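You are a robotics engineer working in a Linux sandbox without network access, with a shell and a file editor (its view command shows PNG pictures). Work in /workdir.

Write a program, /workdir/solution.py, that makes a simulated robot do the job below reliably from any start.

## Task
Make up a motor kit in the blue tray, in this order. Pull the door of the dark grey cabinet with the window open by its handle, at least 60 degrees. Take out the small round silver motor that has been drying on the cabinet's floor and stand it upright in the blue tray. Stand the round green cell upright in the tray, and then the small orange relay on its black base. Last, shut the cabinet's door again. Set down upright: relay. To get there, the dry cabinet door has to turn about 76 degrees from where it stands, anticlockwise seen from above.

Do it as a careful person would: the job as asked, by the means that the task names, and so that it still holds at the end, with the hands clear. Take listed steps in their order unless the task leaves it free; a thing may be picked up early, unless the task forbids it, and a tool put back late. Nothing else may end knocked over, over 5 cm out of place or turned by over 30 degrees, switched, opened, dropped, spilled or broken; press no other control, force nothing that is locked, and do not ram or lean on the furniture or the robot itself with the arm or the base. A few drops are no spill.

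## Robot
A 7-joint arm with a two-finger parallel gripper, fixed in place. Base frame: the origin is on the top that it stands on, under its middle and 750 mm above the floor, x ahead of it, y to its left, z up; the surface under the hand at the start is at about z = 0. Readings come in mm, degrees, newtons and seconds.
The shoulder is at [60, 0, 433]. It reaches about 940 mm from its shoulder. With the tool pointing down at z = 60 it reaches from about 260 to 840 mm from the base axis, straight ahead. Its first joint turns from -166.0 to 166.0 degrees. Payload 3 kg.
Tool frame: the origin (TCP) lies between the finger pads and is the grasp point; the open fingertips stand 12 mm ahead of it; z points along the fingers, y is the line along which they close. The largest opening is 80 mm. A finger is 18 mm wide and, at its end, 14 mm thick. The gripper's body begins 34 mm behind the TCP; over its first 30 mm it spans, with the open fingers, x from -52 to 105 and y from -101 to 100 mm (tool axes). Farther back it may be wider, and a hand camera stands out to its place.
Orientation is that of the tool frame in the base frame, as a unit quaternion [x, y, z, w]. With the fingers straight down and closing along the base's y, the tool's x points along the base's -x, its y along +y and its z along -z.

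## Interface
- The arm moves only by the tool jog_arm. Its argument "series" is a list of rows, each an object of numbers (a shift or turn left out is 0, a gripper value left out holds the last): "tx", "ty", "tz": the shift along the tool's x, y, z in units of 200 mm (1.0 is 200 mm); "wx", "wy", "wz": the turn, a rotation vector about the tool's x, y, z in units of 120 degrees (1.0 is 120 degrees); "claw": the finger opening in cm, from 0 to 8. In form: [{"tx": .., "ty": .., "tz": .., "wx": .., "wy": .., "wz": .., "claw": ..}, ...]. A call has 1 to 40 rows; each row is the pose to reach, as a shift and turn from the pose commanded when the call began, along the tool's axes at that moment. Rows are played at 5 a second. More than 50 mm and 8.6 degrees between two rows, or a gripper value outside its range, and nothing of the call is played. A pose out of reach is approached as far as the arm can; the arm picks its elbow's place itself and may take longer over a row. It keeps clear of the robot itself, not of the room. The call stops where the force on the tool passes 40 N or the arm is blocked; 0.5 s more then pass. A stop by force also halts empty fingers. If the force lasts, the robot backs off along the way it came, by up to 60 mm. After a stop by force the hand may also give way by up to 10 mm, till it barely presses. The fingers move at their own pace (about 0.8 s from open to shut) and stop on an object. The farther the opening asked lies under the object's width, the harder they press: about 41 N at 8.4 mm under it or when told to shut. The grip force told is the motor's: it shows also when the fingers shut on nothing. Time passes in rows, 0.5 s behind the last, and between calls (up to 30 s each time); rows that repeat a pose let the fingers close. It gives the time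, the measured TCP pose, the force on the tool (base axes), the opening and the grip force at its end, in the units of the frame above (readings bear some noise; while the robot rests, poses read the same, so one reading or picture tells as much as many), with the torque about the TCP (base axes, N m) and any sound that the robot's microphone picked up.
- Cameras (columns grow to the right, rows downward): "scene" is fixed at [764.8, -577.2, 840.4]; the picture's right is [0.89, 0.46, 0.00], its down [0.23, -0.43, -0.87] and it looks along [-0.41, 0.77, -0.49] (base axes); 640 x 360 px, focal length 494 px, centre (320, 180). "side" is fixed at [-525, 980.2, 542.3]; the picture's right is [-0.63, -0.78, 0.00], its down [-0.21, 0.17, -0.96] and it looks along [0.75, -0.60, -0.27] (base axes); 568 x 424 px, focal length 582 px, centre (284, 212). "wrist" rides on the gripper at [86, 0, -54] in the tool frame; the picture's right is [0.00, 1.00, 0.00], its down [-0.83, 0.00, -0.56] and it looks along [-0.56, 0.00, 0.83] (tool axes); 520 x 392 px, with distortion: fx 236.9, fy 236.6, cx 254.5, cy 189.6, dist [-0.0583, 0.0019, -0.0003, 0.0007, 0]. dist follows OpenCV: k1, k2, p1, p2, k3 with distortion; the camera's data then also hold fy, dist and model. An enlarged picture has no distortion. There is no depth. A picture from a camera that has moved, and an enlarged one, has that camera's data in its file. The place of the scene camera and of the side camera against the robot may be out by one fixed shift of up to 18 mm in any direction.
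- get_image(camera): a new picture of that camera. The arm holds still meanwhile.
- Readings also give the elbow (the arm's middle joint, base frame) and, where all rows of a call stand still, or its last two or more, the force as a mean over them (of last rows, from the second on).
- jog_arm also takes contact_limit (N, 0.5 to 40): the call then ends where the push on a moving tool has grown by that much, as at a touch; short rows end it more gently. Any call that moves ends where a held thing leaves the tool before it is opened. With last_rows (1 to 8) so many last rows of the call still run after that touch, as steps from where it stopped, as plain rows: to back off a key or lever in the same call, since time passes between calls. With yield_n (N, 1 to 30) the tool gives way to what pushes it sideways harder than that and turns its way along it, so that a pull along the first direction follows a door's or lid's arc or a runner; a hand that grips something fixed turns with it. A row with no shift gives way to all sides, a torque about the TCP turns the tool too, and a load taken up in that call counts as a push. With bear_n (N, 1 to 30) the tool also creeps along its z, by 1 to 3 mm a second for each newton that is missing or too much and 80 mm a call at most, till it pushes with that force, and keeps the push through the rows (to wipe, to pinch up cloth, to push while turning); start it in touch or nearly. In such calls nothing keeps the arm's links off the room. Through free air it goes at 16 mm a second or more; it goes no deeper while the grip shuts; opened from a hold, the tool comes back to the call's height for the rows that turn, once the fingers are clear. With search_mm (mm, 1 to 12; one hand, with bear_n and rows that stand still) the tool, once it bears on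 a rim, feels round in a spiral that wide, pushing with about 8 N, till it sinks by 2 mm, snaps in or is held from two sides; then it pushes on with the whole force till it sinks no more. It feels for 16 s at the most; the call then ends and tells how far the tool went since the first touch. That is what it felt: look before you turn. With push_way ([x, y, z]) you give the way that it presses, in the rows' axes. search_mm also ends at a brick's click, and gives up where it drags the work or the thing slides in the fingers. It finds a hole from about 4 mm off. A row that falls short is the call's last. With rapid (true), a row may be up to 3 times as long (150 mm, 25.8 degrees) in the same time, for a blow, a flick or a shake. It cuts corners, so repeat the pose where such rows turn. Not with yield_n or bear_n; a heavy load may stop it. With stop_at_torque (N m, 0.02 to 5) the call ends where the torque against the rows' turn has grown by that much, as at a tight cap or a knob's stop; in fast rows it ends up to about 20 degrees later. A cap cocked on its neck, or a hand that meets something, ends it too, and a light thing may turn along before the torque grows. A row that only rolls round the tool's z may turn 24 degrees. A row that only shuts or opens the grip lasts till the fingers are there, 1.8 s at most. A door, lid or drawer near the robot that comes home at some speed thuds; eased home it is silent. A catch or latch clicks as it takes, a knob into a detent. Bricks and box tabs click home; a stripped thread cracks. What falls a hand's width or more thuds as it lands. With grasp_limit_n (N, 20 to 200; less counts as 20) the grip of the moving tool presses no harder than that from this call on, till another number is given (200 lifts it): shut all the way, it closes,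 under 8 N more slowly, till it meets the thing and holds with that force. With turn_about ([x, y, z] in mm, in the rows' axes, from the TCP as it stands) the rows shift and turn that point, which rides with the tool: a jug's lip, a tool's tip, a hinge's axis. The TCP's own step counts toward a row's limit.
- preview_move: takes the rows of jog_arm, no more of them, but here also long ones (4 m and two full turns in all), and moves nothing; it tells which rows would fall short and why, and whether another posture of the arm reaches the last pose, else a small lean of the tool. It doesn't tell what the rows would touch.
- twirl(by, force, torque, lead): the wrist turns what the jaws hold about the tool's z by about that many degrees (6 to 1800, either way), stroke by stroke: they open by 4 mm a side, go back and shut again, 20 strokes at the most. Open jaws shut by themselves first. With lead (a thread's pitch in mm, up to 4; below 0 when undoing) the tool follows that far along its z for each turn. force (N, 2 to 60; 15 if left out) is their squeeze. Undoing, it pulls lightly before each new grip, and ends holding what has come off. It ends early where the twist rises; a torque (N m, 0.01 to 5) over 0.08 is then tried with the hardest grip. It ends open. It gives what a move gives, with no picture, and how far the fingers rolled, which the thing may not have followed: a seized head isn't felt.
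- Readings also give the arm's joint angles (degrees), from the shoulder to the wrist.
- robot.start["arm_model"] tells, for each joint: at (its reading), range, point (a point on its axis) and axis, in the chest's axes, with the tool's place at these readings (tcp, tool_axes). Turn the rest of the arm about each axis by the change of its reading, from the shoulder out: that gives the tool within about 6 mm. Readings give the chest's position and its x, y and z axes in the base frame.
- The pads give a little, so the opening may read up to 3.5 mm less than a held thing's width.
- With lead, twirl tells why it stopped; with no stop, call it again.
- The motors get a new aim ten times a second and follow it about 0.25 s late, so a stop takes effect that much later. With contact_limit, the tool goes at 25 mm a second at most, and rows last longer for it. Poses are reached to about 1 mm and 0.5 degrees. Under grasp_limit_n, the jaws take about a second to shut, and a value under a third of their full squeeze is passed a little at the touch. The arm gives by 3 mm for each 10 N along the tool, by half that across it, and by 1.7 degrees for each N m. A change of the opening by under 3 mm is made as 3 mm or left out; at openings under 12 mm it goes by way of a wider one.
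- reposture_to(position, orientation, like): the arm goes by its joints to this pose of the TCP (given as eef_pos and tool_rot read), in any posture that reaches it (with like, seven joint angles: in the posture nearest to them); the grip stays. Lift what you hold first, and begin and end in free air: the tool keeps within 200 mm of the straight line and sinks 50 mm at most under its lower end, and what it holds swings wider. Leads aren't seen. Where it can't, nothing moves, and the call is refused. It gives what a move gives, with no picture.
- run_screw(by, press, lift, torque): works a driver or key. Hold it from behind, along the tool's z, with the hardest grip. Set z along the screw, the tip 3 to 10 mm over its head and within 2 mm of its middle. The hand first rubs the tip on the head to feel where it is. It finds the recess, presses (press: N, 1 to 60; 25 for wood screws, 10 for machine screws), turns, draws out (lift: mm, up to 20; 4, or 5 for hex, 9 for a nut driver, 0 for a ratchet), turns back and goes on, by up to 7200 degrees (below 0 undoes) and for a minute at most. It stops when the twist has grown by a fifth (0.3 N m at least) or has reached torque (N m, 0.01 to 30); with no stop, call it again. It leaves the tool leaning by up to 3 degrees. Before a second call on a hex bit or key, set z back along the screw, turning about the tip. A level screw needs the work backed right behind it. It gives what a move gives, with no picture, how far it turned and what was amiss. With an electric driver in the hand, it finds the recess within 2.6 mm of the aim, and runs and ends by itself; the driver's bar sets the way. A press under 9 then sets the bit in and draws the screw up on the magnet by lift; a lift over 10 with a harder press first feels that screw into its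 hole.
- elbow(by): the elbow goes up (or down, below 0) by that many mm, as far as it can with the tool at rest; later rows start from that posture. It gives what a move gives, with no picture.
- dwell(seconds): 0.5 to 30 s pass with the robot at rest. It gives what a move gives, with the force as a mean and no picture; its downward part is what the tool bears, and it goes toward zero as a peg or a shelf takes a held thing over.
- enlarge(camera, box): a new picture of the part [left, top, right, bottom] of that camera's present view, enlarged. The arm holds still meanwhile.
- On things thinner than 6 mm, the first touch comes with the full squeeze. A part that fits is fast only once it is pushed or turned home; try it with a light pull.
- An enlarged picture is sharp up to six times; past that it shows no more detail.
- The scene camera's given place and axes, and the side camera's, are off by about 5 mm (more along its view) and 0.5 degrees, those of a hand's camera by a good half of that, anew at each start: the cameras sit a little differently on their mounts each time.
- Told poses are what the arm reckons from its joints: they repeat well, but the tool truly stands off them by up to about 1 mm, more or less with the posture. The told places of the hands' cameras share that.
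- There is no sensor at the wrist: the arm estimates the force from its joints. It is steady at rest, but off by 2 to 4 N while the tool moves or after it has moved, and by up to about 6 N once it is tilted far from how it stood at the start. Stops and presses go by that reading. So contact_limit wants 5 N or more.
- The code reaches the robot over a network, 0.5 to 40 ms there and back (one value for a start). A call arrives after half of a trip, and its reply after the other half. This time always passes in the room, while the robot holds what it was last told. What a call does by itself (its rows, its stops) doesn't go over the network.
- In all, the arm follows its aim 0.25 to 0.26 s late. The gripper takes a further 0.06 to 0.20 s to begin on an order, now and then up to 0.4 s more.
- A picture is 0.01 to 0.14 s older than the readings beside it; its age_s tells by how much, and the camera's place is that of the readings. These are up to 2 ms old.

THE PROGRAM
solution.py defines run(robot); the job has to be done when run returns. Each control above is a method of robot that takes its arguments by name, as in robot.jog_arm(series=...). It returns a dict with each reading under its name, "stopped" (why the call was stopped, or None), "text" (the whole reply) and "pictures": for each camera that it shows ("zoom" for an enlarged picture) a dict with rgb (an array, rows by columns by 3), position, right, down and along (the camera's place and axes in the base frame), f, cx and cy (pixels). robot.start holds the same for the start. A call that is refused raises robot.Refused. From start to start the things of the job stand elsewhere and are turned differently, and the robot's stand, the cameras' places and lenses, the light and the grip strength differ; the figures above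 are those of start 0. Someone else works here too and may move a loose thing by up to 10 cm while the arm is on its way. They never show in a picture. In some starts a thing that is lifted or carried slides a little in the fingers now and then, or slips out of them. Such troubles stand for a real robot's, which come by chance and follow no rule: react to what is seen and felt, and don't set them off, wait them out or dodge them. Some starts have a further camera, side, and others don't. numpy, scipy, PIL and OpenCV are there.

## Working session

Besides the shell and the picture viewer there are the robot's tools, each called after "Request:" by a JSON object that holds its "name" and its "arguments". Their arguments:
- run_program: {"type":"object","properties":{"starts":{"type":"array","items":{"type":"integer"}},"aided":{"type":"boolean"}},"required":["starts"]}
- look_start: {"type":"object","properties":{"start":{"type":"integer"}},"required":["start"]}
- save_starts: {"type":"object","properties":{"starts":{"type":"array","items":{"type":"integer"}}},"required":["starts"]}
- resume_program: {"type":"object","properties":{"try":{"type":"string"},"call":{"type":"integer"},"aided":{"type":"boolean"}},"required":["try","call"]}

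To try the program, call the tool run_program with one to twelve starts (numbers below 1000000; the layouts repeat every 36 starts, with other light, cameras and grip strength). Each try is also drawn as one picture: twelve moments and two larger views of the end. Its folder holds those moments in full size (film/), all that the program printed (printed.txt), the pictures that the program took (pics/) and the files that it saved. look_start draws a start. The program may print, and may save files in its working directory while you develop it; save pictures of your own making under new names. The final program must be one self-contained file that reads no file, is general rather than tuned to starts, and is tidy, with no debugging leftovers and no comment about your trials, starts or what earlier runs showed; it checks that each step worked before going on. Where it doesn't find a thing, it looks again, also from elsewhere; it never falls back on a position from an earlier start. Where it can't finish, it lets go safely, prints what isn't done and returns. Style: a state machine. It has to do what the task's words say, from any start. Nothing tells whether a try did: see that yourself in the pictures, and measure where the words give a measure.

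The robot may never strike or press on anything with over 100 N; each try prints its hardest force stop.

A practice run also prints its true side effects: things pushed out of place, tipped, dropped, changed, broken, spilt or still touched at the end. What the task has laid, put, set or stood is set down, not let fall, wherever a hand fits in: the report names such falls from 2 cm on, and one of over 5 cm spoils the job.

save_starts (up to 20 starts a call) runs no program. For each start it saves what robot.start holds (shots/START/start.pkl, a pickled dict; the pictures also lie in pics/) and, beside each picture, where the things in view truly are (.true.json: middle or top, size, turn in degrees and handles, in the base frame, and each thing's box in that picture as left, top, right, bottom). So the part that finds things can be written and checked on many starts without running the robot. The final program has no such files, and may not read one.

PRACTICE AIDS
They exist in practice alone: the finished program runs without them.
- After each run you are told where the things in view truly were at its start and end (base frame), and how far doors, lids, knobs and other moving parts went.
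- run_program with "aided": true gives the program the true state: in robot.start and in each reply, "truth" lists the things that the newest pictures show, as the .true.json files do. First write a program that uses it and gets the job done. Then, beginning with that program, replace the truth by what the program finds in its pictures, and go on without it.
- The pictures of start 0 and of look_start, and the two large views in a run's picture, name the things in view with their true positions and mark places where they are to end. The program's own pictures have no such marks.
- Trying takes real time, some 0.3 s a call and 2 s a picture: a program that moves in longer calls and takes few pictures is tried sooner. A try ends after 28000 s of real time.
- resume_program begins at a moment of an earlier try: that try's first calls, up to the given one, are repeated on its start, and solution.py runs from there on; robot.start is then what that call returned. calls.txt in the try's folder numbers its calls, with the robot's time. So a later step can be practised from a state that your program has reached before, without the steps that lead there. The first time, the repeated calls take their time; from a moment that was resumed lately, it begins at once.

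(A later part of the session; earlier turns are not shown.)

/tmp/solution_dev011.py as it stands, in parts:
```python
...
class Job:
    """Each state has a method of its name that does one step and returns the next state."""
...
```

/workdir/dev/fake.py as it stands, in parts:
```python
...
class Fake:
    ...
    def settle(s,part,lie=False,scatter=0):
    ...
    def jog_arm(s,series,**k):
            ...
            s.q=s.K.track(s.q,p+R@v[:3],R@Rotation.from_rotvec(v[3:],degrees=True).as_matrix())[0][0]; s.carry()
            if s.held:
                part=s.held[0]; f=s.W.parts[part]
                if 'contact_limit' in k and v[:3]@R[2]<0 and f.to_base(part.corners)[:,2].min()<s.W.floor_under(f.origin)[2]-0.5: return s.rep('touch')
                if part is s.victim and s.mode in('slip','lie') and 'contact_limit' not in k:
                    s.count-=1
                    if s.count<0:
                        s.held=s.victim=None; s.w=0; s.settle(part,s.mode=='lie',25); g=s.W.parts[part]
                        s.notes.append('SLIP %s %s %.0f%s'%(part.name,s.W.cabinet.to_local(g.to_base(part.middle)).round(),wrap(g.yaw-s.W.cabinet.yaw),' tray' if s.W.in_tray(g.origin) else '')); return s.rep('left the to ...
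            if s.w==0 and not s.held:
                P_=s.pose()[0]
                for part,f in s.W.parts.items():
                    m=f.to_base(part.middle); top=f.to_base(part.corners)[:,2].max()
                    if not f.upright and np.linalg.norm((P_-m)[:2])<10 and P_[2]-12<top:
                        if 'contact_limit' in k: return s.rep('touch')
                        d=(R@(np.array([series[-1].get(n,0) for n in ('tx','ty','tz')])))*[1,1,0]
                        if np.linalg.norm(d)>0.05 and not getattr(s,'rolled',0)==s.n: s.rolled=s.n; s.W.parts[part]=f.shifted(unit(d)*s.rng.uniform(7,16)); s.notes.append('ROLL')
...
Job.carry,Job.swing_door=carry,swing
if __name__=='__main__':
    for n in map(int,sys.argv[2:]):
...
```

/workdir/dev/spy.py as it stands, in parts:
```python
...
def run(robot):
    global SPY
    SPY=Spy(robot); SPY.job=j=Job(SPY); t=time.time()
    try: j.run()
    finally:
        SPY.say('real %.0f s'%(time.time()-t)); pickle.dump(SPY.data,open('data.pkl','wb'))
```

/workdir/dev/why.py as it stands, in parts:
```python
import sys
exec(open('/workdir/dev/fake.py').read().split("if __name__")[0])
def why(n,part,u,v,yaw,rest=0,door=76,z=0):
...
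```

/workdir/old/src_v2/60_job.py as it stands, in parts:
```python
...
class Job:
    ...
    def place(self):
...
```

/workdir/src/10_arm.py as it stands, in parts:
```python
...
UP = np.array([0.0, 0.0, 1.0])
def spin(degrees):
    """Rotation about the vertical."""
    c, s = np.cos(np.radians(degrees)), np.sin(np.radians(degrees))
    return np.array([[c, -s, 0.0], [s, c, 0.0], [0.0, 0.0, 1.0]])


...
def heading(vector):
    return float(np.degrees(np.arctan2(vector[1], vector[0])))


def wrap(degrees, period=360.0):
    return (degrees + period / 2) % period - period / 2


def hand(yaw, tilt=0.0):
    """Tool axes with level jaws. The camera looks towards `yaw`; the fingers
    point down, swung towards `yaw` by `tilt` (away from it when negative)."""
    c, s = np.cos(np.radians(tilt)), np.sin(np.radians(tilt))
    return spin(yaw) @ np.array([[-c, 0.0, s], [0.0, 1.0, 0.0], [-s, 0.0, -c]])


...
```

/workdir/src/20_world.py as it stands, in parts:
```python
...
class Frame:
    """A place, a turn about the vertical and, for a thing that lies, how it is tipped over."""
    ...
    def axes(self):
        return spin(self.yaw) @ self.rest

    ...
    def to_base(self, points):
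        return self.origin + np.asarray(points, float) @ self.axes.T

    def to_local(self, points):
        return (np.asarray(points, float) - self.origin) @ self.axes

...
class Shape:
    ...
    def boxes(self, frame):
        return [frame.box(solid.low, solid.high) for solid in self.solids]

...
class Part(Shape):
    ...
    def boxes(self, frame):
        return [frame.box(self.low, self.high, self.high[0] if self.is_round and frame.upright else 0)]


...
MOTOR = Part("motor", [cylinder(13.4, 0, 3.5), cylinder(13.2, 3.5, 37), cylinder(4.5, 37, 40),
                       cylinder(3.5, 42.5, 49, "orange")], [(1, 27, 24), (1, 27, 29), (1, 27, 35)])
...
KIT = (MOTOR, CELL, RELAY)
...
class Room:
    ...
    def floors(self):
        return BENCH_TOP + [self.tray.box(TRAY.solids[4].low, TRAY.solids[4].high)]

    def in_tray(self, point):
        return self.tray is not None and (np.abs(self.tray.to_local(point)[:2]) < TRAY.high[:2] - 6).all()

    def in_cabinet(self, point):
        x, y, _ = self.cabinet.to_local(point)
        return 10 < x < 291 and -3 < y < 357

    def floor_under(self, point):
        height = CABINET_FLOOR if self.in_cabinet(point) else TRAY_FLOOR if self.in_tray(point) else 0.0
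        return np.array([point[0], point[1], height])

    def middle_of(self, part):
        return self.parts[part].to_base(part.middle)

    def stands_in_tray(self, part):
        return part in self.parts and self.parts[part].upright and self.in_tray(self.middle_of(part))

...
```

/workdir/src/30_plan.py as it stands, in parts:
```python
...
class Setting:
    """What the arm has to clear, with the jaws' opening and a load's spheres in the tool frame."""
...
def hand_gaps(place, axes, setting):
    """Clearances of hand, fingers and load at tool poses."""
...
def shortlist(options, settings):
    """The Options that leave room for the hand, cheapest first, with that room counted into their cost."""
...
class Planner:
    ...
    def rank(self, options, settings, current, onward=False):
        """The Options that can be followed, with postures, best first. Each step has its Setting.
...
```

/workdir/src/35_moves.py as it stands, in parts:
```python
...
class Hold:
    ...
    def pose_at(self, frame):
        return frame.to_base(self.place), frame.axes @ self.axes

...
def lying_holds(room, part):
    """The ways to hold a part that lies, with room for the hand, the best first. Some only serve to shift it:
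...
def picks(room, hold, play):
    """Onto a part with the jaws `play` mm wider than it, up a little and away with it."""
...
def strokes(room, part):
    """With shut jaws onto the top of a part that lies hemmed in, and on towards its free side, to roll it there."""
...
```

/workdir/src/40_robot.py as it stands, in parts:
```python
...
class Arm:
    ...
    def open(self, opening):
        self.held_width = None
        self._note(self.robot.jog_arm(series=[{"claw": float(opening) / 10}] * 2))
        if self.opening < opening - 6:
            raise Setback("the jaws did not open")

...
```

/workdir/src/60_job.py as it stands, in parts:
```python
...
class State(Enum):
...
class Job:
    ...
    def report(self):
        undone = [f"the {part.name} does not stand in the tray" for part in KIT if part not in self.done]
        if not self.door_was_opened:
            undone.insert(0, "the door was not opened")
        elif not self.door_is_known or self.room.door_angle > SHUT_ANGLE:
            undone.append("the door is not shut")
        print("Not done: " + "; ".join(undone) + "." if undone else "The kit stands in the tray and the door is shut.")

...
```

```bash
cd /workdir && cat > dev/lie.py <<'E'
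# coverage of the lying-part recovery in the toy world: lie.py seeds...
import sys
exec(open('/workdir/dev/fake.py').read().split("if __name__")[0])
def setup(n):
    global F
    F=Fake(n,'plain'); rng=F.rng; W=F.W; part=KIT[rng.choice(3,p=[.5,.35,.15])]; W.door_angle=76
    slots=rng.permutation([(-35,-20),(35,20),(-35,20),(35,-20)])
    j=Job(F)
    for k,p in enumerate(KIT[:KIT.index(part)]): W.parts[p]=Frame(W.tray.to_base((*slots[k],3))); j.done.add(p); j.set_in_tray.add(p)
    a=W.cabinet.to_base((-25,223,0)) if part is MOTOR else W.parts[part].origin; s=np.clip(rng.uniform(-.5,1.3),0,1)
    W.parts[part]=Frame((a+s*(W.tray.origin-a))*[1,1,0])
    for _ in range(50):
        f=W.parts[part]; F.settle(part,True,30)
        if not W.in_cabinet(W.middle_of(part)): break
        W.parts[part]=f
    j.room=replace(W,parts=dict(W.parts)); j.door_is_known=j.door_was_opened=True; j.door_goal=76; j.touched.add(part); j.whereabouts[part]=W.middle_of(part); j.correction=np.zeros(3)
    j.abandoned=set(KIT[KIT.index(part)+1:]); j.shut_door=lambda: State.END
    g=W.parts[part]; m=W.middle_of(part)
    return j,part,'%s %s %.0f%s'%(part.name,W.cabinet.to_local(m)[:2].round(),wrap(g.yaw-W.cabinet.yaw),' tray%s %.0f'%(W.tray.to_local(m)[:2].round(),wrap(g.yaw-W.tray.yaw)) if W.in_tray(m) else '')
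if __name__=='__main__':
    for n in map(int,sys.argv[1:]):
        f=io.StringIO(); t=time.time(); j,part,d=setup(n)
        with contextlib.redirect_stdout(f):
            try: j.run()
            except Exception: print(' '.join(traceback.format_exc().split('\n')[-4:]))
        L=[l for l in f.getvalue().split('\n') if l and 'Not done' not in l]
        print(n,'ok' if F.W.stands_in_tray(part) else 'FAIL','%.0fs'%(time.time()-t),d,'|',' | '.join(F.notes),dict(Counter(L)) or '',flush=True)
E
cat > dev/lie.sh <<'E'
export OMP_NUM_THREADS=1; cd /workdir
python dev/lie.py $(seq $1 2 $2) > /tmp/l_a.txt 2>&1 & python dev/lie.py $(seq $(($1+1)) 2 $2) > /tmp/l_b.txt 2>&1; wait
cat /tmp/l_a.txt /tmp/l_b.txt | sort -n > /tmp/l.txt
echo "ok $(grep -c ' ok ' /tmp/l.txt) laid $(grep -c LAID /tmp/l.txt) stood $(grep -c STOOD /tmp/l.txt) roll $(grep -c ROLL /tmp/l.txt) door $(grep -c door /tmp/l.txt)"
grep 'FAIL\|{\|LAID.*LAID\|STOOD.*STOOD' /tmp/l.txt | cut -c1-260
E
sh dev/lie.sh 0 35
```

```text
ok 31 laid 21 stood 7 roll 5 door 2
8 FAIL 11s relay [-181.  232.] 65 tray[-46.  12.] 79 |  {'roll: the relay is out of reach': 3}
10 FAIL 12s motor [ -6. 227.] -90 |  {'roll: the motor is out of reach': 3}
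11 FAIL 14s motor [-34. 207.] 47 |  {'roll: the motor is out of reach': 3}
16 FAIL 34s motor [-40. 232.] -166 |  {'roll: the motor is out of reach': 3}
25 FAIL 10s motor [ -8. 262.] -80 |  {'roll: the motor is out of reach': 3}
```

```bash
cd /workdir && cat > dev/why.py <<'E'
import sys
exec(open('/workdir/dev/lie.py').read().split("if __name__=='__main__':\n    for n")[0])
for n in map(int,sys.argv[1:]):
    j,part,d=setup(n); room=j.room; cab=room.cabinet; fr=room.parts[part]
    print(n,d,'tray',cab.to_local(room.tray.origin).round(),round(wrap(room.tray.yaw-cab.yaw,180)),'robot',cab.to_local([0,0,0]).round())
    H=lying_holds(room,part); out=[]
    for h in H[:40]:
        o,s=picks(room,h,16); p,A=h.pose_at(fr)
        out.append('w%.0f s%.0f y%.0f t%.0f:%d/%d'%(h.width,h.place[2],wrap(heading(A[:,1])-90-cab.yaw),np.degrees(np.arcsin(-A[2,0])),len(shortlist(o,s)),len(j.arm.rank(o,s))))
    print('  holds',len(H),out[:10],'reachable',sum(not o.endswith('/0') for o in out))
    if not H:
        res=[]; S=lambda w:Setting(room.boxes(without=part)+room.floors(),w+16)
        for (side,w,s_),ask in product([(1,27,9),(1,27,22),(1,27,35),(2,49,24)],(0,22,-22,35,-35)):
            for yaw,t,z in product(range(0,360,90),range(-70,41,5),(18.5,22)):
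                A=hand(fr.yaw+yaw+ask,t)
                if abs((fr.axes.T@A)[side,1])>.8:
                    p=np.r_[fr.to_base(s_*UP)[:2],z+room.floor_under(fr.origin)[2]]; g=hand_gaps(p,A,S(w))[:2]; res.append((round(float(min(g-[4,1.5])),1),side,s_,ask,round(wrap(fr.yaw+yaw+ask-cab.yaw)),t,z,g.round(1).tolist()))
        for r in sorted(res,reverse=True)[:4]: print('   ',r)
E
OMP_NUM_THREADS=1 python dev/why.py 8 10 11 16 25
```

```text
8 relay [-181.  232.] 65 tray[-46.  12.] 79 tray [-139.  209.    0.] -14 robot [-670.  223.    0.]
  holds 0 [] reachable 0
    (-8.6, 2, 24, 0, 155, -5, 22, [7.5, -7.1])
    (-8.6, 2, 24, 0, -25, 5, 22, [7.5, -7.1])
    (-8.7, 2, 24, 0, 155, 0, 22, [6.5, -7.2])
    (-8.7, 2, 24, 0, 155, -10, 22, [8.9, -7.2])
10 motor [ -6. 227.] -90 tray [-124.  277.    0.] 15 robot [-670.  223.    0.]
  holds 0 [] reachable 0
    (-1.7, 2, 24, 0, -180, -35, 22, [2.3, 1.2])
    (-2.4, 2, 24, 0, -180, -40, 22, [1.6, 1.0])
    (-5.0, 2, 24, 0, -180, -40, 18.5, [-1.0, 1.0])
    (-5.2, 2, 24, 0, -180, -35, 18.5, [-1.2, 1.2])
11 motor [-34. 207.] 47 tray [-110.  281.    0.] -22 robot [-720.  223.    0.]
  holds 0 [] reachable 0
    (-1.1, 2, 24, 22, 159, -35, 22, [2.9, 2.9])
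    (-2.0, 2, 24, 35, -8, 15, 22, [2.0, 1.1])
    (-2.8, 2, 24, 35, -8, 15, 18.5, [2.0, -1.3])
    (-4.1, 1, 35, -35, 12, 25, 22, [6.2, -2.6])
16 motor [-40. 232.] -166 tray [-99. 287.   0.] 53 robot [-770.  223.    0.]
  holds 4 ['w31 s35 y36 t25:0/0', 'w31 s35 y36 t25:0/0', 'w31 s35 y36 t30:0/0', 'w31 s35 y-144 t-35:0/0'] reachable 0
25 motor [ -8. 262.] -80 tray [-141.  195.    0.] 87 robot [-770.  223.    0.]
  holds 0 [] reachable 0
    (-5.5, 2, 24, 0, -170, -30, 22, [-1.5, -3.9])
    (-5.7, 2, 24, 0, -170, -35, 22, [2.3, -4.2])
    (-5.7, 2, 24, 0, -170, -35, 18.5, [-1.2, -4.2])
    (-5.9, 2, 24, 0, -170, -40, 22, [-1.9, -4.3])
```

```bash
cd /workdir && cat > dev/cover.py <<'E'
import sys
exec(open('/workdir/dev/lie.py').read().split("if __name__=='__main__':\n    for n")[0])
rng=np.random.default_rng(1)
def hands(yaw,t):
    c,s=np.cos(np.radians(t)),np.sin(np.radians(t)); z=0*c; M=np.array([[-c,z,s],[z,z+1,z],[-s,z,-c]]).transpose(2,0,1)
    return Rotation.from_euler('z',yaw[:,None],degrees=True).as_matrix()@M
def bestgap(room,part,askmax,zmax,off,play,N=2500):
    fr=room.parts[part]; fl=room.floor_under(room.middle_of(part))[2]; B=room.boxes(without=part)+room.floors(); out=[]
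    for side in (1,2):
        w=part.size[2] if side==2 else (26.5 if part.is_round else 16 if abs(fr.rest[2,0])>.5 else 26)
        ask=rng.uniform(-1,1,N)*askmax; yaw=fr.yaw+ask+90*(side==2)+180*rng.integers(2,size=N); t=rng.uniform(-60,32,N); A=hands(yaw,t)
        s=np.full(N,part.size[2]/2) if side==2 else rng.uniform(6,36 if part is MOTOR else 44,N) if part.is_round else np.full(N,19.5)
        P=fr.to_base(s[:,None]*UP); P[:,2]=fl+rng.uniform(18,zmax,N)
        if side==2: P+=spin(fr.yaw)[:,1]*rng.uniform(-off,off,(N,1))
        S=Setting(B,w+play+askmax/6); g=(hand_gaps(P,A,S)[:,:2]-[4,1.5]).min(1); k=np.argsort(-g)[:100]
        g=np.min([g[k]]+[(hand_gaps(P[k]-d*A[k,:,2],A[k],S)[:,:2]-[4,1.5]).min(1) for d in (23,46,70)],axis=0); out.append(g.max())
    return max(out)
R=[]
for n in range(int(sys.argv[1]),int(sys.argv[2])):
    j,part,d=setup(n); room=j.room
    if lying_holds(room,part) and any(shortlist(*picks(room,h,16)) for h in lying_holds(room,part)[:30]): R.append(0); continue
    R.append(1); st=bool(shortlist(*strokes(room,part)))
    if not st: print(n,d,'gaps %.1f %.1f %.1f %.1f'%(bestgap(room,part,0,25,5,16),bestgap(room,part,25,25,5,16),bestgap(room,part,0,25,5,8),bestgap(room,part,30,25,6,8)),flush=True)
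print('no hold',sum(R),'of',len(R))
E
export OMP_NUM_THREADS=1; python dev/cover.py 100 200 > /tmp/c1 & python dev/cover.py 200 300 >/tmp/c2; wait; cat /tmp/c1 /tmp/c2
```

```text
100 cell [-30. 236.] -139 tray[17. 48.] -42 gaps -8.5 -3.7 -9.1 -1.5
121 motor [-53. 281.] -168 tray[ 56. -32.] 175 gaps -8.4 -4.7 -7.4 -1.5
130 motor [-36. 285.] -93 tray[46. 53.] -36 gaps -5.0 -0.5 -7.7 -0.9
132 cell [-169.  252.] -21 tray[49. 15.] 44 gaps -3.8 6.0 -6.8 3.9
136 motor [-26. 223.] 16 gaps -4.2 -3.6 -2.2 -2.5
139 cell [-123.  222.] -2 tray[ 19. -24.] -89 gaps 0.8 5.1 -1.2 3.0
156 motor [-10. 239.] -54 gaps -14.4 -3.2 -14.8 -0.5
161 cell [-264.   60.] -149 gaps -15.4 -13.2 -16.0 -12.9
167 cell [-345.   17.] -115 gaps -7.6 -1.2 -8.3 -0.6
184 cell [-128.  216.] 84 tray[-52.  -5.] -105 gaps 0.5 -1.1 3.5 2.3
193 motor [-24. 235.] 99 gaps -8.0 0.5 -8.0 -0.4
no hold 22 of 100
203 motor [-19. 302.] -61 gaps -5.0 -0.2 -4.3 2.6
204 cell [-526.  112.] 19 gaps -16.1 -11.3 -15.7 -9.4
211 motor [ -6. 169.] -90 gaps 1.8 0.5 2.0 0.2
212 motor [-92. 136.] -176 tray[-26.  43.] -0 gaps 1.4 3.2 -2.2 -0.1
215 motor [-16. 223.] -23 gaps -7.8 1.0 -7.7 -0.6
227 motor [-81. 315.] -17 tray[15. 42.] 5 gaps 1.5 3.4 -2.2 1.3
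232 cell [-392. -128.] 178 gaps -9.1 -1.6 -9.2 -3.8
234 motor [-35. 248.] 22 gaps -9.7 -2.8 -10.8 -3.7
237 motor [-42. 182.] 75 tray[12. 47.] -180 gaps 1.9 0.3 1.6 1.3
244 motor [-56. 211.] -146 tray[46. 26.] -49 gaps -3.8 -2.2 -1.6 -0.8
250 cell [-371.   84.] 147 gaps -6.6 1.1 -6.6 4.8
265 motor [-81. 283.] -156 tray[ 30. -22.] -173 gaps -2.6 -1.9 1.2 1.4
266 motor [-28. 211.] -54 gaps -8.7 -3.2 -8.7 -2.3
268 cell [-140.  285.] 145 tray[ 27. -31.] -88 gaps 3.5 4.0 2.1 3.2
272 motor [ -8. 247.] -80 gaps -2.1 1.2 -0.5 1.0
273 cell [-66. 173.] -35 tray[27. 27.] 70 gaps -1.1 6.1 -4.3 3.8
274 motor [-65. 206.] -97 gaps -1.7 7.0 -4.8 6.3
275 cell [-355.    4.] 52 gaps -10.3 2.2 -9.6 2.8
284 motor [-59. 256.] 62 gaps 5.8 6.9 2.8 5.7
285 motor [ -8. 225.] -78 gaps -1.7 5.0 -1.0 6.2
no hold 29 of 100
```

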